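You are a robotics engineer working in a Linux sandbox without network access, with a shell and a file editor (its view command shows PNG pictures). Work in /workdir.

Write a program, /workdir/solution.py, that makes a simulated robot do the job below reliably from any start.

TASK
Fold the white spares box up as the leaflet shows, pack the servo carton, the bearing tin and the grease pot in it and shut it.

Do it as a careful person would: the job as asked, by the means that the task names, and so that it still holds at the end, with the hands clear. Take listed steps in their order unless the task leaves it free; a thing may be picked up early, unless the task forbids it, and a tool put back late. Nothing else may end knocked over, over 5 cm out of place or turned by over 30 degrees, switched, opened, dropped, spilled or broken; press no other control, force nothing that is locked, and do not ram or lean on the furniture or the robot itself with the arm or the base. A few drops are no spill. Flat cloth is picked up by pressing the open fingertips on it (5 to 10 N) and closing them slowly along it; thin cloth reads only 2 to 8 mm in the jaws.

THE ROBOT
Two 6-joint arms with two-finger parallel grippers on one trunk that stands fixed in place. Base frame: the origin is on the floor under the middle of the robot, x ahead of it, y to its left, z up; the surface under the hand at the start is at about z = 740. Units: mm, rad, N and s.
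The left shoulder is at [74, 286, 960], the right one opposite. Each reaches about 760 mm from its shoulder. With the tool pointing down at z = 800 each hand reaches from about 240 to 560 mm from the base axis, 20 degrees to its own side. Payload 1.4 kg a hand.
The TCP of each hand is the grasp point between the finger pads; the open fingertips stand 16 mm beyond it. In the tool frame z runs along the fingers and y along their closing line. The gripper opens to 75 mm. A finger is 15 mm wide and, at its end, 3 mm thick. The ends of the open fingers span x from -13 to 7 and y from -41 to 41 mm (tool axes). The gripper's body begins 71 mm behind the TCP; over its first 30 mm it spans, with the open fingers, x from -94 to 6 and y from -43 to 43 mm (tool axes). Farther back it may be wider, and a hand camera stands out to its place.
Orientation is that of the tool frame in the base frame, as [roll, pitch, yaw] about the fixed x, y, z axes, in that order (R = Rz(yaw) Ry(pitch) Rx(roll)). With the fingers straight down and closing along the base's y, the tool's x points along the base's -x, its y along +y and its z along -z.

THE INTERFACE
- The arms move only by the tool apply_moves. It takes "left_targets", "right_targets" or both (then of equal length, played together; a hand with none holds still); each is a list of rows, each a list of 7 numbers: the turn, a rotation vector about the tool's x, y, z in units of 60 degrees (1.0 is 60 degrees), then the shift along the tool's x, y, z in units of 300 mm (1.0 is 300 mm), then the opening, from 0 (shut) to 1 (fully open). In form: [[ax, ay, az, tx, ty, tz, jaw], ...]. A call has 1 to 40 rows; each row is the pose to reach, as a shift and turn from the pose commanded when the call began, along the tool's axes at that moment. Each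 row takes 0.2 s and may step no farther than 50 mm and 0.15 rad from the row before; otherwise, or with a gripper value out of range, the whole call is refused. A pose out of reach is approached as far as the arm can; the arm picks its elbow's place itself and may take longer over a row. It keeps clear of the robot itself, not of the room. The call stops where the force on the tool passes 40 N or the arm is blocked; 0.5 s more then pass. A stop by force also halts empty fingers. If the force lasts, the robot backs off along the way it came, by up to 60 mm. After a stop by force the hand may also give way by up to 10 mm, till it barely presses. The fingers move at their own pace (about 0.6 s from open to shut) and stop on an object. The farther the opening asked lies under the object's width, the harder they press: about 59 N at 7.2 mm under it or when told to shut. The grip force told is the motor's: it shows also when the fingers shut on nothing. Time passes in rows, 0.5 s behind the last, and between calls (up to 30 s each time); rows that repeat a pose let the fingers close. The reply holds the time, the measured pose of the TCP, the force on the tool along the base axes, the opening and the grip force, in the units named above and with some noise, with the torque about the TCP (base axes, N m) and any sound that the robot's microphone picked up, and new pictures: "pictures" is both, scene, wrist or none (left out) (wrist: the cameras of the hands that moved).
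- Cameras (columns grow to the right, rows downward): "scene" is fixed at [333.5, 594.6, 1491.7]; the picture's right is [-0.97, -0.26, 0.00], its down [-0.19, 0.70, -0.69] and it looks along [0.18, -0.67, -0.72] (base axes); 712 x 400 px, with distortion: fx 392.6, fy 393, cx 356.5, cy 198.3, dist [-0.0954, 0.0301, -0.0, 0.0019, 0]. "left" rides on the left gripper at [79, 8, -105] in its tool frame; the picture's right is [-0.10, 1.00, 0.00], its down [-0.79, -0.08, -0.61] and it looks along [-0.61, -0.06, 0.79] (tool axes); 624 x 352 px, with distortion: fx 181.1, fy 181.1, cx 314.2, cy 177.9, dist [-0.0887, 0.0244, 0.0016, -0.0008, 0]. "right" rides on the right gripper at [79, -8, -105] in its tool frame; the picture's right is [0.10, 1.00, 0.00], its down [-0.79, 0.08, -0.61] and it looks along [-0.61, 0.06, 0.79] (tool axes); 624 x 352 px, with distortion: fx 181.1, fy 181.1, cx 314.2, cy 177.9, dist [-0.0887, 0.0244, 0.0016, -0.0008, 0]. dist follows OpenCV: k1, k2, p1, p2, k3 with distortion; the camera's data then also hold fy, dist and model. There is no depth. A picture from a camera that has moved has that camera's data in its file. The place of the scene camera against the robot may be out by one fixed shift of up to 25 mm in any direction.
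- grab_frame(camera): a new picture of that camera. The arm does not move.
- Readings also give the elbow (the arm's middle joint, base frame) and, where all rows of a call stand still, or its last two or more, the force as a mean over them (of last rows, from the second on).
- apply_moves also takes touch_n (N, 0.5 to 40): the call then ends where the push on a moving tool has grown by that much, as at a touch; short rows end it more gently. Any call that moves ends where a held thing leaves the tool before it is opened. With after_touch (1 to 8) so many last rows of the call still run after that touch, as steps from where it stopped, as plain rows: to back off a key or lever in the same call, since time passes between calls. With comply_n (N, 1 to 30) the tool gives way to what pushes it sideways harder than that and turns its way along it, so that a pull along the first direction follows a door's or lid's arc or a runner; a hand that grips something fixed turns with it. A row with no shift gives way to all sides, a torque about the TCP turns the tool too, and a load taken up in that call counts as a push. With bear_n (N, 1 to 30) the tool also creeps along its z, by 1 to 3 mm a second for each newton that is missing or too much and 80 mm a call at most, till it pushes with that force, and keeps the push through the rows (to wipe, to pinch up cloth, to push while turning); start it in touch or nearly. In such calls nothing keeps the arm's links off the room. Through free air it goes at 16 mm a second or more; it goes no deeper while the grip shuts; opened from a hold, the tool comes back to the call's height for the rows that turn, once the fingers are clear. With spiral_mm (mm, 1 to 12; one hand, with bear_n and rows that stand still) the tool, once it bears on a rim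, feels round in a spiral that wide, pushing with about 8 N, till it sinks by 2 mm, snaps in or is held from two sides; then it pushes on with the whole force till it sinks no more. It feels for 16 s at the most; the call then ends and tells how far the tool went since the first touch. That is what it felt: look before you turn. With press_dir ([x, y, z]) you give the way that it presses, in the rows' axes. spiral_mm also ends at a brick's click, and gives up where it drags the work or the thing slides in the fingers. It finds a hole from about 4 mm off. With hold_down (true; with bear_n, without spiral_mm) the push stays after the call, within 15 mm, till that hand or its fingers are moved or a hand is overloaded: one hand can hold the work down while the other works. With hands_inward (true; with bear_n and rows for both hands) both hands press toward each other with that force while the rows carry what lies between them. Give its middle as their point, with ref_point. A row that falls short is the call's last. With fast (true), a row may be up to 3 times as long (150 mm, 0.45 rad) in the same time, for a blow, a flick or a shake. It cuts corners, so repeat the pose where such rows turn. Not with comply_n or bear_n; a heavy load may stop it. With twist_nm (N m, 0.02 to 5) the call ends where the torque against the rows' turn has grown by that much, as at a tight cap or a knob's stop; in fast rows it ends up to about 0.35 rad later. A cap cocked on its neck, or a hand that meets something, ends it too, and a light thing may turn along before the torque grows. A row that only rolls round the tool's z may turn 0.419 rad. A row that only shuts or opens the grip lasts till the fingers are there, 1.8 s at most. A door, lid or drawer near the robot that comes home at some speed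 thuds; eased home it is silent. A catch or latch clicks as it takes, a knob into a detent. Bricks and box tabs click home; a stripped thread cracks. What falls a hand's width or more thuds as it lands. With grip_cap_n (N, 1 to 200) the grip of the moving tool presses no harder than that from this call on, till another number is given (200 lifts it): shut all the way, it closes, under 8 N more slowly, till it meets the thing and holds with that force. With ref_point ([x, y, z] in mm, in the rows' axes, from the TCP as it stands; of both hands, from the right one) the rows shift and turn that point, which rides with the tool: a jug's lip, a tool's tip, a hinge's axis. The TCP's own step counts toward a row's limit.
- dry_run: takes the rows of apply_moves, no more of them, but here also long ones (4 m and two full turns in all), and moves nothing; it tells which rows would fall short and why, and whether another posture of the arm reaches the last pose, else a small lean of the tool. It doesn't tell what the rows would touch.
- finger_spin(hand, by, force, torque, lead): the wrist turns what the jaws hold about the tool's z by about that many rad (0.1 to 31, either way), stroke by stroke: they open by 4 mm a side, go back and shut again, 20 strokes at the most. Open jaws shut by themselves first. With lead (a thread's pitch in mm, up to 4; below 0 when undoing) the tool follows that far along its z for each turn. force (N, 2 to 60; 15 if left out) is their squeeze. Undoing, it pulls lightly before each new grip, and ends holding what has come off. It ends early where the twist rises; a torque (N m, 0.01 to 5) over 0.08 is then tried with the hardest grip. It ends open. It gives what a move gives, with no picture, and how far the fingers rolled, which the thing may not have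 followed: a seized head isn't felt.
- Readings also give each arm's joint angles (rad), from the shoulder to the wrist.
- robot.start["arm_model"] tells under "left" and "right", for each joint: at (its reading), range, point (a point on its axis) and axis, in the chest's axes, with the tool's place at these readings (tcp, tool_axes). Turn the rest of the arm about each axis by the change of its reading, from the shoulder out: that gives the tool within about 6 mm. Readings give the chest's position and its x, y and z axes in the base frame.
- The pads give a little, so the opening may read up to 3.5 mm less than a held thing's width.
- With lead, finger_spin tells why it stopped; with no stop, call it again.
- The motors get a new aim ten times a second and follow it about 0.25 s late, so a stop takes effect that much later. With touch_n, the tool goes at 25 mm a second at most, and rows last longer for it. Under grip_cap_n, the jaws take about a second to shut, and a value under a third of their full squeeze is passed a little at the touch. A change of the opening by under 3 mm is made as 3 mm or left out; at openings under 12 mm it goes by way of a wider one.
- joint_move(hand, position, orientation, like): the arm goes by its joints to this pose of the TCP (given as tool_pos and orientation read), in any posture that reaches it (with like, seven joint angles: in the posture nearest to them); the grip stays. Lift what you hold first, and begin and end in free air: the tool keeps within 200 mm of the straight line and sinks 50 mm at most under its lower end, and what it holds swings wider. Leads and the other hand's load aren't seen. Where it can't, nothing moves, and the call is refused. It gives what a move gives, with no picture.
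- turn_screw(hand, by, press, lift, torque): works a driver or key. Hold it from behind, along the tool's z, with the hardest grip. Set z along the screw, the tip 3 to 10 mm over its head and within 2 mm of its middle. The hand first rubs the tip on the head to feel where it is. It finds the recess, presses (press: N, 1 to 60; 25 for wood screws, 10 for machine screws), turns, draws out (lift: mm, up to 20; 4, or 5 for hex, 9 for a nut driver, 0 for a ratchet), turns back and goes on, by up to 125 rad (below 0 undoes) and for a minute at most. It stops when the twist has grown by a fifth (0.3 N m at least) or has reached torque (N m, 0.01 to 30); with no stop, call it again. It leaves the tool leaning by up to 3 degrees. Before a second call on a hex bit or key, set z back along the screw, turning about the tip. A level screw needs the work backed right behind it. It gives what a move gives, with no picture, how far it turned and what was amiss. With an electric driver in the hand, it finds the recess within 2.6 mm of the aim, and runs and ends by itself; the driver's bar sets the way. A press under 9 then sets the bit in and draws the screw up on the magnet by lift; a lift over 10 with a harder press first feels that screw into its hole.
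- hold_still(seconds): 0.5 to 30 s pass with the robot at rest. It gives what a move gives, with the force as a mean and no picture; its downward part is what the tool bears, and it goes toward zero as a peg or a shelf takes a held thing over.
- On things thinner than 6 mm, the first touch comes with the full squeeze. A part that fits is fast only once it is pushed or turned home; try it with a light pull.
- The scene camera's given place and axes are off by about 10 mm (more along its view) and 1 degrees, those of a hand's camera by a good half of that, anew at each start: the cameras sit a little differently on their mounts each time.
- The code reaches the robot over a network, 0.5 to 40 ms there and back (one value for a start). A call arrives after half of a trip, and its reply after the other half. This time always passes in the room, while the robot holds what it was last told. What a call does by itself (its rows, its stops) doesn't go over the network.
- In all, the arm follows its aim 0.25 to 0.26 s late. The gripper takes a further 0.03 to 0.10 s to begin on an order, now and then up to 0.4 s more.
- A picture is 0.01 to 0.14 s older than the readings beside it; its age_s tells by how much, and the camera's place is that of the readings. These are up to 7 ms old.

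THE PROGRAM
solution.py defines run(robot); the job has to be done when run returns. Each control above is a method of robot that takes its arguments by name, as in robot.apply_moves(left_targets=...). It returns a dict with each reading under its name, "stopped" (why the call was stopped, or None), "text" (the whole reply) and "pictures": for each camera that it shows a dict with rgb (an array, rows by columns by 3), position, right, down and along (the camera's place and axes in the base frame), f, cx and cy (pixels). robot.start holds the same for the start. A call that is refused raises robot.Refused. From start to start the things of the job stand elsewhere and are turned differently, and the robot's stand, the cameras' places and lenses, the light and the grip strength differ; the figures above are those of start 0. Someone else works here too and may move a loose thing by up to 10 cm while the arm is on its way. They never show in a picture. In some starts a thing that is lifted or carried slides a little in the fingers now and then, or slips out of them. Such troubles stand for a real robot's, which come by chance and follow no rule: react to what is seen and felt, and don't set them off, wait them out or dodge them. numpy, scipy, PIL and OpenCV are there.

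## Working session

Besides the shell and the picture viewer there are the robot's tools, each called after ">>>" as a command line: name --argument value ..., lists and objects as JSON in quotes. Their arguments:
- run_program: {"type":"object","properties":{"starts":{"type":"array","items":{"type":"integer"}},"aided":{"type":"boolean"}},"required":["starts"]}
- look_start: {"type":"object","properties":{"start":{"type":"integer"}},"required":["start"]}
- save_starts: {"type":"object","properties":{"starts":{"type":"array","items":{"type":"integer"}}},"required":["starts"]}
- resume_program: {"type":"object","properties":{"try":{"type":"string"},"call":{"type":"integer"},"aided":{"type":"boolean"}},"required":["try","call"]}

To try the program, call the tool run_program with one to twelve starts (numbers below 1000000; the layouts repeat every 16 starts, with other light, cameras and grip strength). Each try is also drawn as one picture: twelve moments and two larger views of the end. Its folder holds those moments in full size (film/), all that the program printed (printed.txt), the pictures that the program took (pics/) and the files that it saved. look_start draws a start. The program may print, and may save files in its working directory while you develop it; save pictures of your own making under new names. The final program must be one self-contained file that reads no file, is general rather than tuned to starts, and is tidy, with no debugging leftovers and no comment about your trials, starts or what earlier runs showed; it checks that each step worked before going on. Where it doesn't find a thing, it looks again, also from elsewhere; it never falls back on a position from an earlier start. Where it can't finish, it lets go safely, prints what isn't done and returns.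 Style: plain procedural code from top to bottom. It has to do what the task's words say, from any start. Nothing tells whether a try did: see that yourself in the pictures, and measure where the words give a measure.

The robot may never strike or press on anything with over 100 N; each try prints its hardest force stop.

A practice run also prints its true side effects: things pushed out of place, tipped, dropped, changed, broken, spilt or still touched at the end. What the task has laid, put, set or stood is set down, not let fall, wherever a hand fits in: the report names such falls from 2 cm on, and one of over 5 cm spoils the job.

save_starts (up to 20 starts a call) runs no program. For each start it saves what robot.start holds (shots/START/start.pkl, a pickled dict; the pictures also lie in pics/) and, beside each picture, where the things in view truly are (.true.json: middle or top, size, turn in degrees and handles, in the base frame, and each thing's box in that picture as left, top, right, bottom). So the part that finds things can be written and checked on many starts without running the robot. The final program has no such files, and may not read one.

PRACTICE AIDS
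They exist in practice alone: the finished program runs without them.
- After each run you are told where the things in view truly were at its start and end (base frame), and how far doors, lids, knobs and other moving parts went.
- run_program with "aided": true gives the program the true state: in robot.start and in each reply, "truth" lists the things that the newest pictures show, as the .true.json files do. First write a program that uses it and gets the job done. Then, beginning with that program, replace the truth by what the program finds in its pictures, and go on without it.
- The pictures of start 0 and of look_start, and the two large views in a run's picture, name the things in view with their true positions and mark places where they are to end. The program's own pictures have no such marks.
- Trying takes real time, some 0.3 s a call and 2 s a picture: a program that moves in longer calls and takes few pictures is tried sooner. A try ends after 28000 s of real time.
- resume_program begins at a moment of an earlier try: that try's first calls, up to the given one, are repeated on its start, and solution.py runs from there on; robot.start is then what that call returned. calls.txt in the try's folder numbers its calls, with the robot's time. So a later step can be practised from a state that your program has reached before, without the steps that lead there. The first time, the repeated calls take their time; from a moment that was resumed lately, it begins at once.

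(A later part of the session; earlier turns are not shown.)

```bash
cd /workdir && wc dev/*.py && cat dev/core.py
```

```text
    7    16   339 dev/cam.py
  677  4153 30505 dev/core.py
   51   234  2741 dev/dbg.py
   78   273  4804 dev/dry.py
   17    36   827 dev/e1.py
   29    86  1438 dev/e2.py
   32    91  1863 dev/fitarm.py
   45   151  2457 dev/fitguard.py
   42   111  2517 dev/flat.py
  297  1726 12570 dev/job.py
   27    72  1276 dev/kin.py
   65   230  3018 dev/lib0.py
   15    43   685 dev/tops.py
   56   281  3284 dev/view.py
   72   402  2973 dev/x0.py
   34    69  1650 dev/x1.py
   37    81  1719 dev/x2.py
   24    59  1420 dev/x3.py
   32    70  1647 dev/x4.py
    8    21   278 dev/x5.py
   31   138  1449 dev/x6.py
 1676  8343 79460 total
"""Fold the spares box, pack the three parts and shut it.

Lengths are in mm.  The box frame has its origin on the table under the middle
of the floor panel, y toward the lid and z up.  A hand's pose is the middle of
its fingertips and the tool's axes.
"""
import cv2
import numpy as np
from scipy.spatial.transform import Rotation

HANDS = ("left", "right")
SIDE = {"left": 1, "right": -1}
TABLE = 740.0
CARD = 3.0
TIP = 16.0
JAW = 75.0
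DOWN = np.diag([-1.0, 1.0, -1.0])
UP = np.array([0.0, 0.0, 1.0])
JOINTS = [0, 1, 3, 4, 5, 6]
DEADBAND = np.array([5.0, 12.0, 10.0, 7.0, 6.0, 9.0]) / 1000
STIFFNESS = np.array([80.0, 80.0, 80.0, 10.0, 10.0, 10.0]) * 1000
FLEX = 0.07

# What the program knows: the robot, the arms' state and the filter's estimate.
S = {}


class Trouble(Exception):
    """A step did not work."""


# ---------------------------------------------------------------- geometry

def vec(*values):
    return np.array(values, float)


def rot(turn):
    return cv2.Rodrigues(np.asarray(turn, float))[0]


def rotvec(matrix):
    return Rotation.from_matrix(matrix).as_rotvec()


def about(axis, degrees):
    return rot(np.eye(3)["xyz".index(axis)] * np.radians(degrees))


def unit(v):
    return v / (np.linalg.norm(v, axis=-1, keepdims=True) + 1e-12)


def blank_panels():
    """The die-cut blank: name -> (parent, point on the crease, outward way, outline)."""
    def strip(half0, y0, half1, y1):
        return [(-half0, y0), (half0, y0), (half1, y1), (-half1, y1)]

    panels = {
        "floor": (None, None, None, strip(91.5, -74.1, 91.5, 74.1)),
        "front": ("floor", (0, -74.1), (0, -1), strip(90.7, -74.1, 90.7, -125)),
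        "top": ("front", (0, -125), (0, -1), strip(88.4, -125, 88.4, -132)),
        "inner": ("top", (0, -132), (0, -1), strip(88.2, -132, 85.3, -180.5)),
        "back": ("floor", (0, 74.1), (0, 1), strip(90.5, 74.1, 90.5, 125.1)),
        "lid": ("back", (0, 125.1), (0, 1), strip(87.2, 125.1, 87.2, 262.6)),
        "flap": ("lid", (0, 262.6), (0, 1), strip(81.3, 262.6, 70, 306)),
    }
    for s, tag in ((-1, "-"), (1, "+")):
        wall = [(91.5, -70.7), (142, -70.7), (142, 70.7), (91.5, 70.7)]
        ear = [(93.6, 70.7), (140, 70.7), (140, 111.5), (131, 129.7), (93.6, 129.7)]
        wing = [(87.2, 131), (100, 136.5), (113.5, 152), (128.5, 179.5), (128.5, 240), (87.2, 257)]
        tab = [(32, -180.5), (67, -180.5), (66, -184), (33, -184)]
        panels["side" + tag] = ("floor", (91.5 * s, 0), (s, 0), [(x * s, y) for x, y in wall])
        for e, end in ((-1, "front"), (1, "back")):
            panels[end + " ear" + tag] = ("side" + tag, (117 * s, 70.7 * e), (0, e),
                                          [(x * s, y * e) for x, y in ear])
        panels["wing" + tag] = ("lid", (87.2 * s, 194), (s, 0), [(x * s, y) for x, y in wing])
        panels["tab" + tag] = ("inner", None, None, [(x * s, y) for x, y in tab])
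    for name, (parent, point, way, outline) in panels.items():
        outline = np.array(outline, float)
        if cv2.contourArea(outline.astype(np.float32), oriented=True) < 0:
            outline = outline[::-1]
        panels[name] = (parent, point, way, outline)
    return panels


PANELS = blank_panels()
CREASES = [name for name in PANELS if PANELS[name][1] is not None]

# Places in the filter's state.  An arm has joint offsets, joint sag and its camera's mount.
ARM = {"left": 0, "right": 18}
SCENE, BOX, FOLD = 36, 42, 48
SHAKE = FOLD + len(CREASES)
STATES = SHAKE + 6


def box_frame(x=None):
    x = S["x"] if x is None else x
    return x[BOX:BOX + 3] + UP * TABLE, rot([x[BOX + 3], x[BOX + 4], 0]) @ rot(UP * x[BOX + 5])


def fold(name):
    return float(np.degrees(S["x"][FOLD + CREASES.index(name)]))


def panel_frames(x):
    """Per panel (origin, axes) that take the flat blank's coordinates to the base frame."""
    origin, axes = box_frame(x)
    frames = {"floor": (origin + axes[:, 2] * CARD / 2, axes)}
    for name, (parent, point, way, _) in PANELS.items():
        if parent is not None:
            origin, axes = frames[parent]
            if point is not None:
                turn = rot(np.cross(vec(*way, 0), UP) * x[FOLD + CREASES.index(name)])
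                pivot = vec(*point, 0)
                origin, axes = origin + axes @ (pivot - turn @ pivot), axes @ turn
            frames[name] = (origin, axes)
    return frames


# -------------------------------------------------------------- kinematics

def forward(hand, q):
    """Fingertip place, tool axes, and each joint's axis and point."""
    model = S["model"][hand]
    turn, shift, axes, points = np.eye(3), np.zeros(3), [], []
    for axis, point, angle in zip(model["axes"], model["points"], q - model["at"]):
        axes.append(turn @ axis)
        points.append(turn @ point + shift)
        step = rot(axis * angle)
        shift = shift + turn @ (point - step @ point)
        turn = turn @ step
    return turn @ model["tip"] + shift, turn @ model["tool"], np.array(axes), np.array(points)


def inverse(hand, tip, tool, q):
    """Joint angles for a pose, and by how much (mm) they miss it within the joints' range."""
    low, high = S["model"][hand]["range"].T
    for _ in range(40):
        now, axes_now, axes, points = forward(hand, q)
        error = np.r_[tip - now, 150 * rotvec(tool @ axes_now.T)]
        if np.abs(error).max() < 0.02:
            break
        jac = np.vstack([np.cross(axes, now - points).T, 150 * axes.T])
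        step = np.linalg.solve(jac.T @ jac + 10 * np.eye(6), jac.T @ error)
        q = np.clip(q + step * min(1.0, 0.3 / np.abs(step).max()), low, high)
    return q, float(np.linalg.norm(error))


def sag_levers(hand, q):
    """How the hand's weight loads each joint, in dm about its usual lever."""
    tip, tool, axes, points = forward(hand, q)
    levers = np.cross(axes, tip + tool @ vec(-40, 0, -110) - points)[:, 2]
    return (levers - vec(0, -400, -280, 0, 0, 0)) / 100


def true_joints(hand, q, x=None):
    x = S["x"] if x is None else x
    k = ARM[hand]
    return q + x[k:k + 6] + x[k + 6:k + 12] * sag_levers(hand, q)


def motor_joints(hand, tip, tool, q):
    """The readings at which the hand truly has this pose, and how far (mm) it falls short."""
    miss = 0.0
    for _ in range(2):
        off_tip, off_tool = forward(hand, true_joints(hand, q))[:2]
        read_tip, read_tool = forward(hand, q)[:2]
        q, miss = inverse(hand, tip + read_tip - off_tip, read_tool @ off_tool.T @ tool, q)
    off = true_joints(hand, q) - q
    for _ in range(2):
        now, axes_now, axes, points = forward(hand, q + off)
        jac = np.vstack([np.cross(axes, now - points).T, 150 * axes.T])
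        error = np.r_[tip - now, 150 * rotvec(tool @ axes_now.T)]
        if miss < 1:
            q = q + np.linalg.solve(jac.T @ jac + 10 * np.eye(6), jac.T @ error)
    return q, miss


def read_pose(hand, reply):
    tool = Rotation.from_euler("xyz", reply[hand + "_orientation"]).as_matrix()
    return np.array(reply[hand + "_tool_pos"]) + tool[:, 2] * TIP, tool


def read_joints(hand, reply=None):
    reply = reply or S["reply"]
    rough = np.array(reply[hand + "_joint angles"])[JOINTS]
    fine, miss = inverse(hand, *read_pose(hand, reply), rough)
    return fine if miss < 1 and np.abs(fine - rough).max() < 0.02 else rough


def wind_up(hand, q, force):
    """How far the motors' aims must lie ahead for the fingertips to exert a force."""
    tip, _, axes, points = forward(hand, q)
    return np.cross(axes, tip - points) @ force / STIFFNESS


def hand_pose(hand):
    """Where the hand truly is."""
    q = read_joints(hand)
    return forward(hand, true_joints(hand, q) - FLEX * wind_up(hand, q, S["push"][hand]))[:2]


def aimed_pose(hand):
    """Where the hand was last sent."""
    return (*forward(hand, true_joints(hand, S["aim"][hand]))[:2], S["jaw"][hand], S["push"][hand])


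def begin(robot):
    start = robot.start
    S.update(robot=robot, reply=start, model={}, aim={}, sent={}, jaw={}, drift={}, push={}, mount={})
    for hand in HANDS:
        model, chest = start["arm_model"][hand], np.array(start["chest position"])
        tool = Rotation.from_matrix(np.array(model["tool_axes"]).T).as_matrix()
        S["model"][hand] = {
            "at": np.array(model["at"])[JOINTS], "axes": unit(np.array(model["axis"])[JOINTS]),
            "points": np.array(model["point"])[JOINTS] + chest, "tool": tool,
            "tip": np.array(model["tcp"]) + chest + tool[:, 2] * TIP,
            "range": np.array(model["range"])[JOINTS] + vec(0.09, -0.09)}
        S["aim"][hand] = read_joints(hand)
        S["sent"][hand] = read_pose(hand, start)
        S["jaw"][hand] = start[hand + "_opening"]
        S["drift"][hand] = np.zeros(6)
        S["push"][hand] = np.zeros(3)
    arm = [0.03, 0.04, 0.04, 0.06, 0.04, 0.03, 1e-5, 0.006, 0.006, 0.01, 0.01, 0.005, 6, 4, 7, 0.01, 0.01, 0.01]
    spread = arm + arm + [20] * 3 + [0.02] * 3 + [40, 40, 0.2, 0.001, 0.001, 0.1] + [0.004] * len(CREASES) + [1] * 6
    S["x"], S["cov"] = np.zeros(STATES), np.diag(np.square(spread))


# ------------------------------------------------------------------ motion
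# A pose is (fingertips' middle, tool axes, jaw opening, force that the tips exert).

def tool_axes(heading, lean=(0, 0)):
    """Fingers down, the hand's bulk toward heading (degrees), the tips swung toward lean (degrees)."""
    return rot(np.cross(-UP, np.radians(vec(*lean, 0)))) @ about("z", heading) @ DOWN


def home_joints(hand, tip):
    """A posture from which the usual solution for a pose is found."""
    out = tip - S["model"][hand]["points"][0]
    return vec(np.arctan2(out[1], out[0]) * S["model"][hand]["axes"][0][2], 0.8, 1.3, 0.9, 1.57, 0)


def reachable(hand, pose):
    """The pose, leaned outward as little as the arm needs to get there."""
    tip, tool = pose[:2]
    out = unit((tip - S["model"][hand]["points"][0]) * vec(1, 1, 0))
    for lean in range(0, 66, 3):
        leaned = rot(np.cross(-UP, out) * np.radians(lean)) @ tool
        q, miss = motor_joints(hand, tip, leaned, home_joints(hand, tip))
        if miss < 1 and q[3] < S["model"][hand]["range"][3, 1] - 0.04:
            return (tip, leaned, *pose[2:])
    raise Trouble("the %s hand does not reach %s" % (hand, np.round(tip)))


def joints_for(hand, pose, q):
    q, miss = motor_joints(hand, pose[0], pose[1], q)
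    if miss > 3:
        raise Trouble("the %s hand does not reach %s" % (hand, np.round(pose[0])))
    return q


def row(sent, pose, jaw):
    (tip0, tool0), (tip, tool) = sent, pose
    shift = tool0.T @ (tip - tool[:, 2] * TIP - tip0 + tool0[:, 2] * TIP) / 300
    turn = rotvec(tool0.T @ tool) / (np.pi / 3)
    return [float(v) for v in (*turn, *shift, np.clip(jaw / JAW, 0, 1))]


def resync(hand):
    """After a move fell short: make the commanded pose a known one again."""
    tip, tool = read_pose(hand, S["reply"])
    try:
        S["reply"] = S["robot"].joint_move(
            hand=hand, position=[float(v) for v in tip - tool[:, 2] * TIP],
            orientation=[float(v) for v in Rotation.from_matrix(tool).as_euler("xyz")])
    except S["robot"].Refused:
        pass
    S["sent"][hand], S["aim"][hand] = (tip, tool), read_joints(hand)
    S["drift"][hand], S["push"][hand] = np.zeros(6), np.zeros(3)


def play(tracks, **options):
    """Run rows of (joints, jaw, force), leading the soft and sticky joints by what they need."""
    steps = {}
    for hand, track in tracks.items():
        before, drift, steps[hand] = S["aim"][hand], S["drift"][hand], []
        for q, jaw, force in track:
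            drift = np.clip(drift + (q - before) / (0.25 * DEADBAND), -1, 1)
            lead = drift * DEADBAND + (1 + FLEX) * wind_up(hand, q, force)
            steps[hand].append((forward(hand, q + lead)[:2], jaw, q, drift, force))
            before = q
    for first in range(0, max(map(len, steps.values())), 40):
        batch = {hand: steps[hand][first:first + 40] for hand in steps}
        rows = {hand + "_targets": [row(S["sent"][hand], pose, jaw) for pose, jaw, *_ in batch[hand]]
                for hand in steps}
        reply = S["reply"] = S["robot"].apply_moves(**rows, **options)
        for hand in steps:
            S["sent"][hand], S["jaw"][hand], S["aim"][hand], S["drift"][hand], S["push"][hand] = batch[hand][-1]
        note("move", reply)
        short = [str(value) for key, value in reply.items() if "out of reach" in key]
        if reply["stopped"] or short:
            for hand in steps:
                resync(hand)
            raise Trouble("a move ended early: %s" % (reply["stopped"] or short[0]))


def move(paths, step=30.0, rest=0, **options):
    """Take each hand in straight lines through its poses, at most step mm to a row."""
    now = {hand: aimed_pose(hand) for hand in paths}
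    tracks = {hand: [(S["aim"][hand],)] for hand in paths}
    for i in range(max(map(len, paths.values()))):
        goal = {hand: path[min(i, len(path) - 1)] for hand, path in paths.items()}
        turns = {hand: rotvec(now[hand][1].T @ goal[hand][1]) for hand in paths}
        count = 1
        for hand in paths:
            shift, turn = np.linalg.norm(goal[hand][0] - now[hand][0]), np.linalg.norm(turns[hand])
            push = np.linalg.norm(goal[hand][3] - now[hand][3])
            count = max(count, shift / step, shift / 40 + turn / 1.5 + push / 3.5, turn / 0.11 + push / 3.5,
                        turn * 60 / step)
        count = int(np.ceil(count - 1e-6))
        for hand in paths:
            for f in np.arange(1, count + 1) / count:
                tip, jaw, force = (now[hand][k] + f * (goal[hand][k] - now[hand][k]) for k in (0, 2, 3))
                q = joints_for(hand, (tip, now[hand][1] @ rot(f * turns[hand])), tracks[hand][-1][0])
                tracks[hand].append((q, jaw, force))
        now = goal
    play({hand: track[1:] + track[-1:] * rest for hand, track in tracks.items()}, **options)


def travel(paths):
    """Take each hand through its poses in free air, by its joints."""
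    tracks = {}
    for hand, path in paths.items():
        q, jaw, tracks[hand] = S["aim"][hand], S["jaw"][hand], []
        for pose in path:
            goal = joints_for(hand, pose, home_joints(hand, pose[0]))
            shares = np.linspace(0, 1, 41)
            way = [forward(hand, q + f * (goal - q))[:2] for f in shares]
            rows = np.cumsum([0] + [max(np.linalg.norm(b[0] - a[0]) / 38, np.linalg.norm(rotvec(a[1].T @ b[1])) / 0.115)
< truncated lines 363-383 >
...se, lead / DEADBAND
        note("settle", S["reply"])


# ------------------------------------------------------------------ vision

def camera_pose(camera, shot, x):
    """Place and axes (columns: right, down, along) of a camera, with its errors applied."""
    if camera == "scene":
        place = shot["position"] + x[SCENE:SCENE + 3]
        axes = rot(x[SCENE + 3:SCENE + 6]) @ np.array([shot["right"], shot["down"], shot["along"]]).T
        return place, axes
    k = ARM[camera] + 12
    tip, tool = forward(camera, true_joints(camera, shot["joints"], x))[:2]
    tip, tool = tip + x[SHAKE:SHAKE + 3], rot(x[SHAKE + 3:]) @ tool
    place, axes = S["mount"][camera]
    return tip + tool @ (place + x[k:k + 3]), tool @ rot(x[k + 3:k + 6]) @ axes


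def project(shot, pose, points):
    local = (points - pose[0]) @ pose[1]
    depth = np.maximum(local[..., 2], 1.0)
    u, v = local[..., 0] / depth, local[..., 1] / depth
    k1, k2, p1, p2, k3 = shot.get("dist", np.zeros(5))
    r = np.minimum(u * u + v * v, 9.0)
    gain = 1 + r * (k1 + r * (k2 + r * k3))
    return np.stack([shot["f"] * (u * gain + 2 * p1 * u * v + p2 * (r + 2 * u * u)) + shot["cx"],
                     shot.get("fy", shot["f"]) * (v * gain + p1 * (r + 2 * v * v) + 2 * p2 * u * v) + shot["cy"]], -1)


def sample(image, pixels, border=cv2.BORDER_REPLICATE):
    pixels = pixels.astype(np.float32)
    return cv2.remap(image, pixels[..., 0], pixels[..., 1], cv2.INTER_LINEAR, borderMode=border)


def snap(camera):
    reply = S["robot"].grab_frame(camera=camera)
    shot = dict(reply["pictures"][camera], camera=camera)
    shot["smooth"] = cv2.GaussianBlur(shot["rgb"].astype(np.float32), (0, 0), 0.7)
    if camera != "scene":
        readings = reply if camera + "_tool_pos" in reply else S["reply"]
        shot["joints"] = read_joints(camera, readings)
        if camera not in S["mount"]:
            tip, tool = read_pose(camera, readings)
            axes = Rotation.from_matrix(np.array([shot["right"], shot["down"], shot["along"]]).T).as_matrix()
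            S["mount"][camera] = (tool.T @ (shot["position"] - tip), tool.T @ axes)
    note("snap", reply, shot)
    return shot


def warmth(colour):
    return (colour[..., 0] - colour[..., 2]) / (colour[..., 0] + colour[..., 2] + 1)


def first_panel(frames, eye, points):
    """Along each ray from the eye through a point: share of the way to the nearest card."""
    nearest = np.full(len(points), np.inf)
    for name, (origin, axes) in frames.items():
        start, rays = (eye - origin) @ axes, (points - eye) @ axes
        share = -start[2] / np.where(np.abs(rays[:, 2]) < 1e-9, 1e-9, rays[:, 2])
        hits = start[:2] + share[:, None] * rays[:, :2]
        outline = PANELS[name][3]
        sides = unit(np.roll(outline, -1, 0) - outline)
        gaps = hits[:, None] - outline
        inside = (sides[:, 0] * gaps[..., 1] - sides[:, 1] * gaps[..., 0] > -0.3).all(1) & (share > 0)
        nearest = np.where(inside, np.minimum(nearest, share), nearest)
    return nearest


def outline_points(spacing=5.0):
    """Points along every panel's edges: panel, place, way along the edge."""
    names, places, ways = [], [], []
    for name, (_, _, _, outline) in PANELS.items():
        for a, b in zip(outline, np.roll(outline, -1, 0)):
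            length = np.linalg.norm(b - a)
            count = int((length - 4) / spacing)
            for i in range(count):
                names.append(name)
                places.append(vec(*(a + (b - a) * (2 + (i + 0.5) / count * (length - 4)) / length), 0))
                ways.append(vec(*(b - a) / length, 0))
    return np.array(names), np.array(places), np.array(ways)


EDGE_PANEL, EDGE_PLACE, EDGE_WAY = outline_points()


def silhouette(shot, x):
    """The card's outline against the table as the camera should see it."""
    frames, pose = panel_frames(x), camera_pose(shot["camera"], shot, x)
    points, ways, outs = np.zeros((3, len(EDGE_PLACE), 3))
    facing = np.zeros(len(EDGE_PLACE))
    for name, (origin, axes) in frames.items():
        own = EDGE_PANEL == name
        height = (pose[0] - origin) @ axes[:, 2]
        points[own] = origin + (EDGE_PLACE[own] + UP * np.sign(height) * CARD / 2) @ axes.T
        ways[own] = EDGE_WAY[own] @ axes.T
        outs[own] = np.cross(EDGE_WAY[own], UP) @ axes.T
        facing[own] = abs(height)
    pixels = project(shot, pose, points)
    slope = np.stack([project(shot, pose, points + 0.1 * d) - pixels for d in np.eye(3)], -1) / 0.1
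    along = np.einsum("nij,nj->ni", slope, ways)
    normals = unit(along[:, ::-1] * vec(1, -1))
    normals *= np.sign(np.einsum("ni,nij,nj->n", normals, slope, outs))[:, None]
    gains = np.einsum("ni,nij->nj", normals, slope)
    scale = np.linalg.norm(gains, axis=1) + 1e-9
    distance = np.linalg.norm(points - pose[0], axis=1)
    height, width = shot["rgb"].shape[:2]
    keep = ((points - pose[0]) @ pose[1][:, 2] > 0.42 * distance) & (facing > 0.1 * distance)
    keep &= (pixels > 3).all(1) & (pixels < vec(width - 4, height - 4)).all(1)
    across = gains / scale[:, None]
    for gap in (2.5 + 0.5 / scale, 3.0 + 2.5 / scale):
        keep &= np.isinf(first_panel(frames, pose[0], points + across * gap[:, None]))
    weights = np.minimum(1.0, np.linalg.norm(along, axis=1) * 5 / 4)
    return {"panels": EDGE_PANEL[keep], "points": points[keep], "pixels": pixels[keep], "normals": normals[keep],
            "gains": gains[keep], "weights": weights[keep], "frames": frames, "pose": pose}


def edge_jacobian(shot, x, view):
    """How far each outline point moves across its edge (px) for a change of each state."""
    points, gains, camera = view["points"], view["gains"], shot["camera"]
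    jac = np.zeros((len(points), STATES))

    def turning(pivot):
        return np.cross(points - pivot, gains)

    jac[:, BOX:BOX + 3], jac[:, BOX + 3:BOX + 6] = gains, turning(box_frame(x)[0])
    for name in set(view["panels"]):
        own, part = view["panels"] == name, name
        while part != "floor":
            parent, point, way, _ = PANELS[part]
            if point is not None:
                origin, axes = view["frames"][parent]
                axis = axes @ np.cross(vec(*way, 0), UP)
                jac[own, FOLD + CREASES.index(part)] = turning(origin + axes @ vec(*point, 0))[own] @ axis
            part = parent
    eye = view["pose"][0]
    if camera == "scene":
        jac[:, SCENE:SCENE + 3], jac[:, SCENE + 3:SCENE + 6] = -gains, -turning(eye)
    else:
        k = ARM[camera]
        tip, tool, axes, pivots = forward(camera, true_joints(camera, shot["joints"], x))
        jac[:, k:k + 6] = -np.stack([turning(pivot) @ axis for axis, pivot in zip(axes, pivots)], 1)
        jac[:, k + 6:k + 12] = jac[:, k:k + 6] * sag_levers(camera, shot["joints"])
        jac[:, k + 12:k + 15], jac[:, k + 15:k + 18] = -gains @ tool, -turning(eye) @ tool
        jac[:, SHAKE:SHAKE + 3], jac[:, SHAKE + 3:] = -gains, -turning(tip)
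    return jac


def edge_strength(shot, view, offsets):
    """Per outline point and offset (px): how much it looks like card giving way to table."""
    colours = sample(shot["smooth"], view["pixels"][:, None] + offsets[None, :, None] * view["normals"][:, None])
    blue, warm = np.log(colours[..., 2] + 15), warmth(colours)
    drop = colours[:, 3:-7, 2] - colours[:, 7:-3, 2]
    browner = warm[:, 10:] - warm[:, :-10]
    fits = (browner > 0.07) & (blue[:, :-10] - blue[:, 10:] > 0.12)
    return offsets[5:-5], drop / (colours[:, :-10, 2] + 15), fits


def find_edges(shot, view, reach):
    """Offset (px) of the best edge within reach of each outline point, and whether there is one."""
    widest = np.ceil(reach.max())
    offsets, drop, fits = edge_strength(shot, view, np.arange(-widest - 3, widest + 3.1, 0.5))
    score = np.minimum(drop, 0.3 + 0.1 * drop) * fits * (np.abs(offsets) <= reach[:, None])
    score = score * (1 - 0.3 * (offsets / reach[:, None]) ** 2)
    score[:, 1:-1] *= (drop[:, 1:-1] >= drop[:, :-2]) & (drop[:, 1:-1] >= drop[:, 2:])
    best, rows = np.argmax(score[:, 1:-1], 1) + 1, np.arange(len(score))
    before, peak, after = (drop[rows, best + i] for i in (-1, 0, 1))
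    fine = np.clip(0.25 * (before - after) / np.minimum(before - 2 * peak + after, -1e-6), -0.25, 0.25)
    return offsets[best] + fine, score[rows, best] > 0.06


def loosen(index, spread, value=None):
    """Tell the filter that a state may have changed (and what it is likely to be now)."""
    S["cov"][index, index] += spread ** 2
    if value is not None:
        S["x"][index] = value


def loosen_box(shift, degrees):
    for index, spread in ((BOX, shift), (BOX + 1, shift), (BOX + 5, np.radians(degrees))):
        loosen(index, spread)


def expect(name, degrees, spread):
    loosen(FOLD + CREASES.index(name), np.radians(spread), np.radians(degrees))


def fit(shot, start=None):
    """Fit the filter's estimate to the card's outline in a picture: (state, covariance, matches, points)."""
    prior, cov = S["x"].copy(), S["cov"].copy()
    prior[SHAKE:] = 0
    cov[SHAKE:], cov[:, SHAKE:] = 0, 0
    cov[SHAKE:, SHAKE:] = np.diag(np.square([0.8, 0.8, 0.8, 0.004, 0.004, 0.004]))
    x, known, after = (prior if start is None else start).copy(), np.linalg.inv(cov), cov
    good = found = np.zeros(0, bool)
    for limit in (30, 22, 15, 10, 6, 4, 3, 2.5):
        view = silhouette(shot, x)
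        if len(view["points"]) < 5:
            return prior, cov, 0, 0
        jac = edge_jacobian(shot, x, view)
        reach = np.clip(2 + 2.5 * np.sqrt(np.einsum("ni,ij,nj->n", jac, cov, jac)), 2.5, limit)
        offsets, found = find_edges(shot, view, reach)
        change = np.zeros(STATES)
        for _ in range(5):
            misfit = offsets - jac @ change
            weights = found * view["weights"] / (1 + (misfit / (0.35 * reach)) ** 2) ** 2 / (0.4 + 0.1 * reach) ** 2
            after = np.linalg.inv(known + jac.T @ (weights[:, None] * jac))
            change = after @ (jac.T @ (weights * offsets) + known @ (prior - x))
        x = x + change
        good = found & (np.abs(offsets - jac @ change) < 1.0)
    return x, (after + after.T) / 2, int(good.sum()), len(found)


def look(*cameras):
    """Take pictures and update the estimate; gives the number of outline points that matched."""
    total = 0
    for camera in cameras:
        shot = snap(camera)
        x, cov, matches, points = fit(shot)
        if matches >= 12:
            S["x"], S["cov"] = x, cov
            total += matches
        note("fit", None, shot, matches, points)
    return total


def top_view(shot, x, xs, ys, height):
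    """The picture as seen from above, for a level plane; rows run along x, columns along y."""
    grid = np.stack([*np.meshgrid(xs, ys, indexing="ij"), np.full((len(xs), len(ys)), height)], -1)
    pose = camera_pose(shot["camera"], shot, x)
    pixels = project(shot, pose, grid)
    pixels[unit(grid - pose[0]) @ pose[1][:, 2] < 0.42] = -9
    return sample(shot["smooth"], pixels, cv2.BORDER_CONSTANT)


def match_blank(shot, yaws):
    """Search the table for the flat blank: (x, y, yaw, score)."""
    cell, half = 4.0, 90
    xs, ys = np.arange(-260, 1000, cell), np.arange(-700, 900, cell)
    view = top_view(shot, S["x"], xs, ys, TABLE + CARD)
    warm, bright = warmth(view), view[..., 0] > 55
    middle = bright & (np.abs(xs - 450) < 200)[:, None] & (np.abs(ys - 50) < 400)
    if middle.sum() < 500:
        return 0.0, 0.0, 0.0, 0.0
    split = (np.percentile(warm[middle], 8) + np.percentile(warm[middle], 85)) / 2
    card = (np.clip((split - warm) / 0.05, -1, 1) * bright).astype(np.float32)
    best = (0.0, 0.0, 0.0, -1.0)
    for yaw in yaws:
        shape = np.zeros((2 * half + 1,) * 2, np.uint8)
        for _, _, _, outline in PANELS.values():
            corners = outline @ rot(UP * yaw)[:2, :2].T / cell + half
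            cv2.fillPoly(shape, [np.round(corners[:, ::-1] * 16).astype(np.int32)], 1, shift=4)
        shape = cv2.morphologyEx(shape, cv2.MORPH_CLOSE, np.ones((3, 3)))
        rim = shape - cv2.erode(shape, np.ones((11, 11)))
        ring = cv2.dilate(shape, np.ones((11, 11))) - shape
        pattern = (0.3 * shape / shape.sum() + 0.25 * rim / rim.sum() - 0.45 * ring / ring.sum()).astype(np.float32)
        _, score, _, (j, i) = cv2.minMaxLoc(cv2.matchTemplate(card, pattern, cv2.TM_CCORR))
        if score > best[3]:
            best = (xs[i + half], ys[j + half], yaw, score)
    return best


def acquire(shot, found):
    """Fit a picture in which the flat blank was found at (x, y, yaw) by the camera's present estimate."""
    x, cov = S["x"], S["cov"]
    guess = x.copy()
    guess[[BOX, BOX + 1, BOX + 5]] = found[0], found[1], x[BOX + 5] + wrap(found[2] - x[BOX + 5])
    x, cov, matches, points = fit(shot, guess)
    note("fit", None, dict(shot, x=x), matches, points)
    if matches < 60:
        return False
    S["x"], S["cov"] = x, cov
    return True


def wrap(angle):
    return (angle + np.pi) % (2 * np.pi) - np.pi


def find_fingertips(shot):
    """Pixels of the two open fingertips in a hand camera's picture, or None."""
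    place, axes = S["mount"][shot["camera"]]
    red, tips = shot["smooth"][..., 0], []
    for side in (-1, 1):
        u, v = np.round(project(shot, (place, axes), vec(4.5, side * 38.5, 0))).astype(int)
        patch = cv2.resize(red[v - 22:v + 38, u - 24:u + 24], None, fx=4, fy=4, interpolation=cv2.INTER_LINEAR)
        dark, light = np.percentile(patch[-40:], 12), np.percentile(patch[:80], 30)
        if light < 1.6 * dark:
            return None
        _, labels, stats, _ = cv2.connectedComponentsWithStats((patch < (dark + light) / 2).astype(np.uint8))
        if len(stats) < 2:
            return None
        rows, columns = np.nonzero(labels == 1 + np.argmax(stats[1:, cv2.CC_STAT_AREA]))
        end = columns[rows < rows.min() + 8]
        if rows.min() < 8 or np.ptp(end) > 36:
            return None
        tips.append(((end.mean() + 0.5) / 4 - 0.5 + u - 24, rows.min() / 4 - 0.5 + v - 22))
    return np.array(tips)


def fit_mount(shot, tips):
    """Correct a hand camera's mount so that the open fingertips are where it sees them."""
    hand = shot["camera"]
    k, (place, axes) = ARM[hand] + 12, S["mount"][hand]
    ends = np.array([vec(4.5, side * (S["reply"][hand + "_opening"] / 2 + 1.2), 0) for side in (-1, 1)])

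    def seen(x):
        return project(shot, (place + x[k:k + 3], rot(x[k + 3:k + 6]) @ axes), ends).ravel()

    prior, x, cov = S["x"], S["x"].copy(), S["cov"]
    for _ in range(3):
        jac = np.zeros((4, STATES))
        for i in range(k, k + 6):
            jac[:, i] = (seen(x + 1e-4 * np.eye(STATES)[i]) - seen(x)) / 1e-4
        gain = cov @ jac.T @ np.linalg.inv(jac @ cov @ jac.T + np.diag([0.3, 0.6, 0.3, 0.6]) ** 2)
        x = prior + gain @ (tips.ravel() - seen(x) + jac @ (x - prior))
    S["x"], S["cov"] = x, cov - gain @ jac @ cov
```

```bash
cd /workdir && sed -n 355,390p dev/core.py; cat dev/job.py
```

```text
        lead = S["drift"][hand] * DEADBAND
        off = aim - q
        lead = np.where(np.abs(off) < 0.001, lead, np.where(off * lead > 0, lead + off, np.sign(off) * DEADBAND * 0.9))
        pose = forward(hand, aim + lead)[:2]
        rows = {hand + "_targets": [row(S["sent"][hand], pose, S["jaw"][hand])] * 2}
        S["reply"] = S["robot"].apply_moves(**rows)
        S["sent"][hand], S["drift"][hand] = pose, lead / DEADBAND
        note("settle", S["reply"])


# ------------------------------------------------------------------ vision

def camera_pose(camera, shot, x):
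    """Place and axes (columns: right, down, along) of a camera, with its errors applied."""
    if camera == "scene":
        place = shot["position"] + x[SCENE:SCENE + 3]
        axes = rot(x[SCENE + 3:SCENE + 6]) @ np.array([shot["right"], shot["down"], shot["along"]]).T
        return place, axes
    k = ARM[camera] + 12
    tip, tool = forward(camera, true_joints(camera, shot["joints"], x))[:2]
    tip, tool = tip + x[SHAKE:SHAKE + 3], rot(x[SHAKE + 3:]) @ tool
    place, axes = S["mount"][camera]
    return tip + tool @ (place + x[k:k + 3]), tool @ rot(x[k + 3:k + 6]) @ axes


def project(shot, pose, points):
    local = (points - pose[0]) @ pose[1]
    depth = np.maximum(local[..., 2], 1.0)
    u, v = local[..., 0] / depth, local[..., 1] / depth
    k1, k2, p1, p2, k3 = shot.get("dist", np.zeros(5))
    r = np.minimum(u * u + v * v, 9.0)
    gain = 1 + r * (k1 + r * (k2 + r * k3))
    return np.stack([shot["f"] * (u * gain + 2 * p1 * u * v + p2 * (r + 2 * u * u)) + shot["cx"],
                     shot.get("fy", shot["f"]) * (v * gain + p1 * (r + 2 * v * v) + 2 * p2 * u * v) + shot["cy"]], -1)




# ------------------------------------------------------------ the job's poses
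# Poses are given about the box: x away from the robot, y toward the lid, z up.  Where the
# lid points to the right, everything is mirrored and the hands change roles.

def plan_frame(place=None):
    x, y, yaw = S["x"][[BOX, BOX + 1, BOX + 5]] if place is None else place
    return vec(x, y, TABLE), rot(UP * yaw) @ np.diag([S["mirror"], 1, 1])


def at(x, y, z, heading, lean=(0, 0), jaw=0.0, force=(0, 0, 0), pad=0, frame=None):
    """A hand's pose; with pad (1 or -1) the place is that of one finger."""
    origin, axes = frame or plan_frame()
    tool = tool_axes(heading, lean)
    tip = origin + axes @ (vec(x, y, z) - tool[:, 1] * pad * jaw / 2)
    return tip, axes @ tool * vec(1, np.linalg.det(axes), 1), jaw, axes @ vec(*force)


def in_box(point):
    origin, axes = plan_frame()
    return (point - origin) @ axes


def panel(name, side):
    """The name of the far (1) or near (-1) one of a pair of panels."""
    return name + ("+" if side * S["mirror"] > 0 else "-")


def easy(hand, point, turn=0.0, lean=(0, 0), jaw=JAW):
    """A pose over a point of the base frame that comes easily to the arm."""
    out = point - S["model"][hand]["points"][0]
    return reachable(hand, (point, tool_axes(np.degrees(np.arctan2(out[1], out[0])) + turn, lean), jaw, np.zeros(3)))


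def raised(hand, pose, height, jaw=None):
    """The pose at another height over the table, with no force."""
    return reachable(hand, (vec(*pose[0][:2], TABLE + height), pose[1], pose[2] if jaw is None else jaw, np.zeros(3)))


def parked(hand):
    return easy(hand, vec(330, 340 * SIDE[hand], TABLE + 150))


def park(*hands):
    travel({hand: [parked(hand)] for hand in hands})


# ------------------------------------------------------------------ folding

FINGERS = np.array([(x, side * y, -h) for h in range(0, 41, 2) for side in (-1, 1)
                    for y in [2 + 0.105 * h] for x in (min(5 + 0.3 * h, 7), -4 - 0.8 * h)], float)


def hold(hand, x, y, heading, lean, force=16.0):
    """Press the floor panel to the table with closed fingers."""
    pose = reachable(hand, at(x, y, CARD + 1, heading, lean))
    travel({hand: [raised(hand, pose, 75)]})
    move({hand: [raised(hand, pose, 12), (*pose[:3], -UP * force)]})


def lift_off(*hands, height=75):
    """Stop pushing and go straight up."""
    move({hand: [(*aimed_pose(hand)[:3], np.zeros(3)), raised(hand, aimed_pose(hand), height)] for hand in hands})


def brace(hand, force):
    """The pose in which the holding hand also takes a sideways force."""
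    tip, tool, jaw, push = aimed_pose(hand)
    return tip, tool, jaw, push * UP + force * vec(1, 1, 0)


def pushed_to(hand, name):
    """How far the closed fingers have folded a panel (degrees), their lever, and the way they fold it."""
    tip, tool = hand_pose(hand)
    parent, point, way, outline = PANELS[name]
    origin, axes = panel_frames(S["x"])[parent]
    local = (tip + FINGERS @ tool.T - origin) @ axes
    out = (local[:, :2] - point) @ way
    lever = np.hypot(out, local[:, 2])
    flat = local[:, :2] + np.outer(lever - out, way)
    gaps = np.array([cv2.pointPolygonTest(outline.astype(np.float32), tuple(p), True) for p in flat])
    angle = np.arctan2(local[:, 2], out) + CARD / 2 / lever
    best = np.argmax(np.where(gaps > -1, angle, -9))
    if gaps[best] <= -1:
        raise Trouble("the fingers missed the " + name)
    normal = axes @ vec(*(-np.sin(angle[best]) * vec(*way)), np.cos(angle[best]))
    return np.degrees(angle[best]), lever[best], normal


def push_home(hand, name, degrees):
    """Push harder, bit by bit, till the panel has got to an angle."""
    for _ in range(8):
        angle, lever, normal = pushed_to(hand, name)
        say("  push", name, angle, lever, float(np.linalg.norm(S["push"][hand])), tangles().get(name))
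        if angle > degrees - 1.5:
            break
        tip, tool, jaw, force = aimed_pose(hand)
        move({hand: [(tip, tool, jaw, force + normal * min(1.2, 0.1 + 0.11 * lever * np.radians(degrees - angle)))]}, rest=1)
    expect(name, angle - SPRING, 5)


SPRING = 16.0


def pry(hand, other, crease, way, length, heading, lean, force):
    """Raise a flat panel a little, by the friction of a finger's pad on its cut edge."""
    way, tool = vec(*way, 0), tool_axes(heading, lean)
    pad = np.sign(tool[:, 1] @ way)

    def pose(out, z, inward=0.0, up=0.0):
        return at(*(vec(*crease, z) + way * out), heading, lean, 40, UP * up - way * inward, pad)

    def finger():
        place = in_box(hand_pose(hand)[0]) + tool[:, 1] * pad * 20 - vec(*crease, 0)
        return place @ way, place[2]

    travel({hand: [raised(hand, pose(length + 9, 0), 60)]})
    move({hand: [pose(length + 9, 14), pose(length + 9, 5), pose(length + 9, 0), pose(length + 9, 0, 0, -4)]}, rest=1)
    say("  down", np.array(finger()), S["reply"][hand + "_force"])
    move({hand: [pose(length, 0, 4, -4), pose(length, 0, force, -4)],
          other: [aimed_pose(other), brace(other, -0.5 * pose(0, 0, force)[3])]}, step=4, rest=1)
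    say("  edge", np.array(finger()), S["reply"][hand + "_force"])
    ground = finger()[1]
    for rise in range(0, 60, 6):
        z = min(rise, 0.62 * length)
        a = np.arcsin(z / length)
        move({hand: [pose(length * np.cos(a), z, force, 1 + 0.25 * (rise - z))]}, step=3, rest=1)
        tsay("  pried %s %s" % (np.round(finger(), 1), S["reply"][hand + "_force"]), None)
        if finger()[1] - ground > 0.58 * length:
            break
    move({hand: [(*aimed_pose(hand)[:3], np.zeros(3)), pose(length + 8, 0.62 * length + 8)], other: [brace(other, np.zeros(3))]}, step=10)
    tsay("  freed", None)


def fold_side(side):
    hand, other = (S["lid hand"], S["front hand"])[::side]
    name, y, heading = panel("side", side), 35 * side - 10, -90 * side
    lean = (-8 * side, -12 * side)
    S["tag"] = name
    hold(other, -25 * side, -45 * side, *((-70, (12, 20)) if side > 0 else (-10, (0, -28))))
    pry(hand, other, (91.5 * side, y), (side, 0), 50.5, heading, lean, 11)

    def pose(out, z, inward=0.0, up=0.0):
        return at((91.5 + out) * side, y, z, heading, lean, 0, (-inward * side, 0, up))

    move({hand: [pose(62, 25), pose(60, 3), pose(47, 3), pose(45, 4, 3, 2), pose(35, 20, 5, 2), pose(21, 30, 5, 1),
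                 pose(8, 35, 4.5), pose(-3, 37, 4.5)]}, step=8, rest=1)
    push_home(hand, name, 103)
    move({hand: [pose(-3, 37), pose(25, 45), pose(25, 70)]})
    tsay("  up", None)
    inspect(hand, at(45 * side, y, 110, heading, (0, lean[1]), JAW))
    lift_off(other)


def inspect(hand, pose):
    travel({hand: [reachable(hand, pose)]})
    loosen_box(2, 1)
    look(hand)
    say("  seen", {k: round(fold(k)) for k in CREASES if abs(fold(k)) > 1.5})


def fold_ears(end):
    hand, other = (S["lid hand"], S["front hand"])[::end]
    hold(other, 0, -40 * end, *((0, (0, 22)) if end > 0 else (-10, (0, -22))))
    for side in (-1, 1):
        name = S["tag"] = panel("back ear" if end > 0 else "front ear", side)
        radius, lean = (46 if side > 0 else 40), (0, -8 * end)

        def pose(degrees, force=0.0, z=37):
            a = np.radians(degrees)
            return reachable(hand, at((91.5 - radius * np.sin(a)) * side, (70.7 + radius * np.cos(a)) * end, z, 0, lean, 0,
                                      (-force * side * np.cos(a), -force * end * np.sin(a), 0)))

        travel({hand: [raised(hand, pose(-40), 75)]})
        move({hand: [pose(-40), pose(-20), pose(0, 1.5), pose(25, 1.5), pose(50, 1.5), pose(72, 1.5), pose(92, 1.2)]},
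             step=12, rest=1)
        push_home(hand, name, 104 if end > 0 else 100)
        move({hand: [pose(92), pose(65), pose(65, z=75)]})
        tsay("  in", None)
    inspect(hand, at(0, 95 * end, 115, 0, (0, -8 * end), JAW))
    lift_off(other)


def fold_front():
    hand, other = S["front hand"], S["lid hand"]
    S["tag"] = "front"
    hold(other, -20, 42, -10, (0, -25))
    pry(hand, other, (0, -74.1), (0, -1), 106.4, 0, (0, 14), 6.5)

    def pose(y, z, forward=0.0, up=0.0, lean=14):
        return reachable(hand, at(0, y, z, 0, (0, lean), 0, (0, forward, up)))

    move({hand: [pose(-192, 50), pose(-190, 10), pose(-178, 12), pose(-172, 20, 2, 1.5), pose(-157, 50, 3, 1.5),
                 pose(-130, 76, 3, 1), pose(-100, 90, 3), pose(-75, 93, 3)]}, step=12, rest=1)
    tsay("  front up", "scene")
    checkpoint("front up")
    roll()


def roll():
    hand, other = S["front hand"], S["lid hand"]
    S["tag"] = "roll"
    for degrees in (20, 45, 70, 95, 120, 140, 155):
        a = np.radians(degrees)
        move({hand: [reachable(hand, at(0, -71 + 41 * np.sin(a), 54 + 41 * np.cos(a), 0, (0, 14 - degrees / 20), 0,
                                        (0, 6.5 * np.cos(a), -6.5 * np.sin(a))))]}, step=8, rest=1)
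        tsay("  %d %s" % (degrees, np.round(in_box(hand_pose(hand)[0]))), None)
    move({hand: [(*aimed_pose(hand)[:3], np.zeros(3)), at(0, -15, 30, 0, (0, 5)), at(0, -15, 75, 0, (0, 5))]})
    tsay("  rolled", "scene")
    inspect(hand, at(0, -70, 110, 0, (0, 5), JAW))
    checkpoint("rolled")


# --------------------------------------------------------------- getting ready

def find_blank():
    for hand in HANDS:
        resync(hand)
    park(*HANDS)
    shot = snap("scene")
    found = match_blank(shot, np.radians(np.arange(0, 360, 4)))
    S["x"][[BOX, BOX + 1, BOX + 5]] = found[0], found[1], wrap(found[2])
    if not acquire(shot, found):
        raise Trouble("the flat box was not found")
    S["mirror"] = 1 if np.cos(S["x"][BOX + 5]) > 0 else -1
    S["lid hand"], S["front hand"] = HANDS[::S["mirror"]]


def survey(hand, views):
    """Look at the flat blank from some sides, to learn where the hand truly is."""
    for i, (x, y, z, turn, lean) in enumerate(views):
        side = SIDE[hand]
        travel({hand: [easy(hand, box_frame()[0] + vec(x, y * side, z), turn * side, (0, lean * side))]})
        shot = snap(hand)
        if i == 0:
            tips = find_fingertips(shot)
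            if tips is not None:
                fit_mount(shot, tips)
            say(hand, tips is not None, acquire(shot, match_blank(shot, S["x"][BOX + 5] + np.radians(np.arange(-12, 13, 3)))))
        else:
            x, cov, matches, points = fit(shot)
            say(hand, matches, points, "tip change", forward(hand, true_joints(hand, shot["joints"], x))[0] - hand_pose(hand)[0], "box", x[BOX:BOX + 2])
            S["x"], S["cov"] = x, cov
            note("fit", None, shot, matches, points)
    park(hand)


def drag_blank(goal):
    """Slide the flat blank to (x, y, yaw) with a fingertip of each hand on it."""
    start = S["x"][[BOX, BOX + 1, BOX + 5]]
    change = np.r_[goal[:2] - start[:2], wrap(goal[2] - start[2])]
    spots = {}
    for hand, y in ((S["front hand"], -155), (S["lid hand"], 200)):
        middle = at(0, y, 0, 0, frame=plan_frame(start + change / 2))[0]
        spots[hand] = (np.clip(400 - middle[0], -55, 55), y)

    def pose(hand, share, z, force=0.0):
        frame = plan_frame(start + share * change)
        point, ahead = (at(*spots[hand], z, 0, frame=f)[0] for f in (frame, plan_frame(start + (share + 0.01) * change)))
        return (*easy(hand, point, jaw=0)[:3], force * (0.5 * unit(ahead - point) - UP))

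    travel({hand: [pose(hand, 0, 50)] for hand in HANDS})
    move({hand: [pose(hand, 0, 12), (*pose(hand, 0, CARD)[:3], -5 * UP)] for hand in HANDS}, rest=1)
    tsay("down %s" % [np.round(hand_pose(h)[0] - aimed_pose(h)[0]) for h in HANDS], None)
    for f in (0.25, 0.5, 0.75, 1):
        move({hand: [pose(hand, f, CARD, 5)] for hand in HANDS}, step=12, rest=1)
        tsay("drag %s %s" % (np.round((start + f * change) * vec(1, 1, 57.3)), [np.round(hand_pose(h)[0] - aimed_pose(h)[0]) for h in HANDS]), None)
    lift_off(*HANDS, height=50)
    S["x"][[BOX, BOX + 1, BOX + 5]] = start + change
    loosen_box(25, 8)
    park(*HANDS)
    shot = snap("scene")
    acquire(shot, match_blank(shot, S["x"][BOX + 5] + np.radians(np.arange(-30, 31, 3))))
    tsay("dragged %s" % np.round(S["x"][[BOX, BOX + 1, BOX + 5]] * vec(1, 1, 57.3)), None)


VIEWS = [(-10, 0, 150, 0, 0), (40, 20, 70, 40, 0), (-20, -50, 70, -50, -15), (20, 40, 90, 70, -20)]


def work_place(x=380.0):
    return vec(x, 30 * S["mirror"], np.radians(20 if S["mirror"] > 0 else 160))


def folds():
    fold_side(1)
    checkpoint("far")
    fold_side(-1)
    checkpoint("sides")
    folds2()


def folds2():
    fold_ears(1)
    fold_ears(-1)
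    checkpoint("ears")
    fold_front()
```

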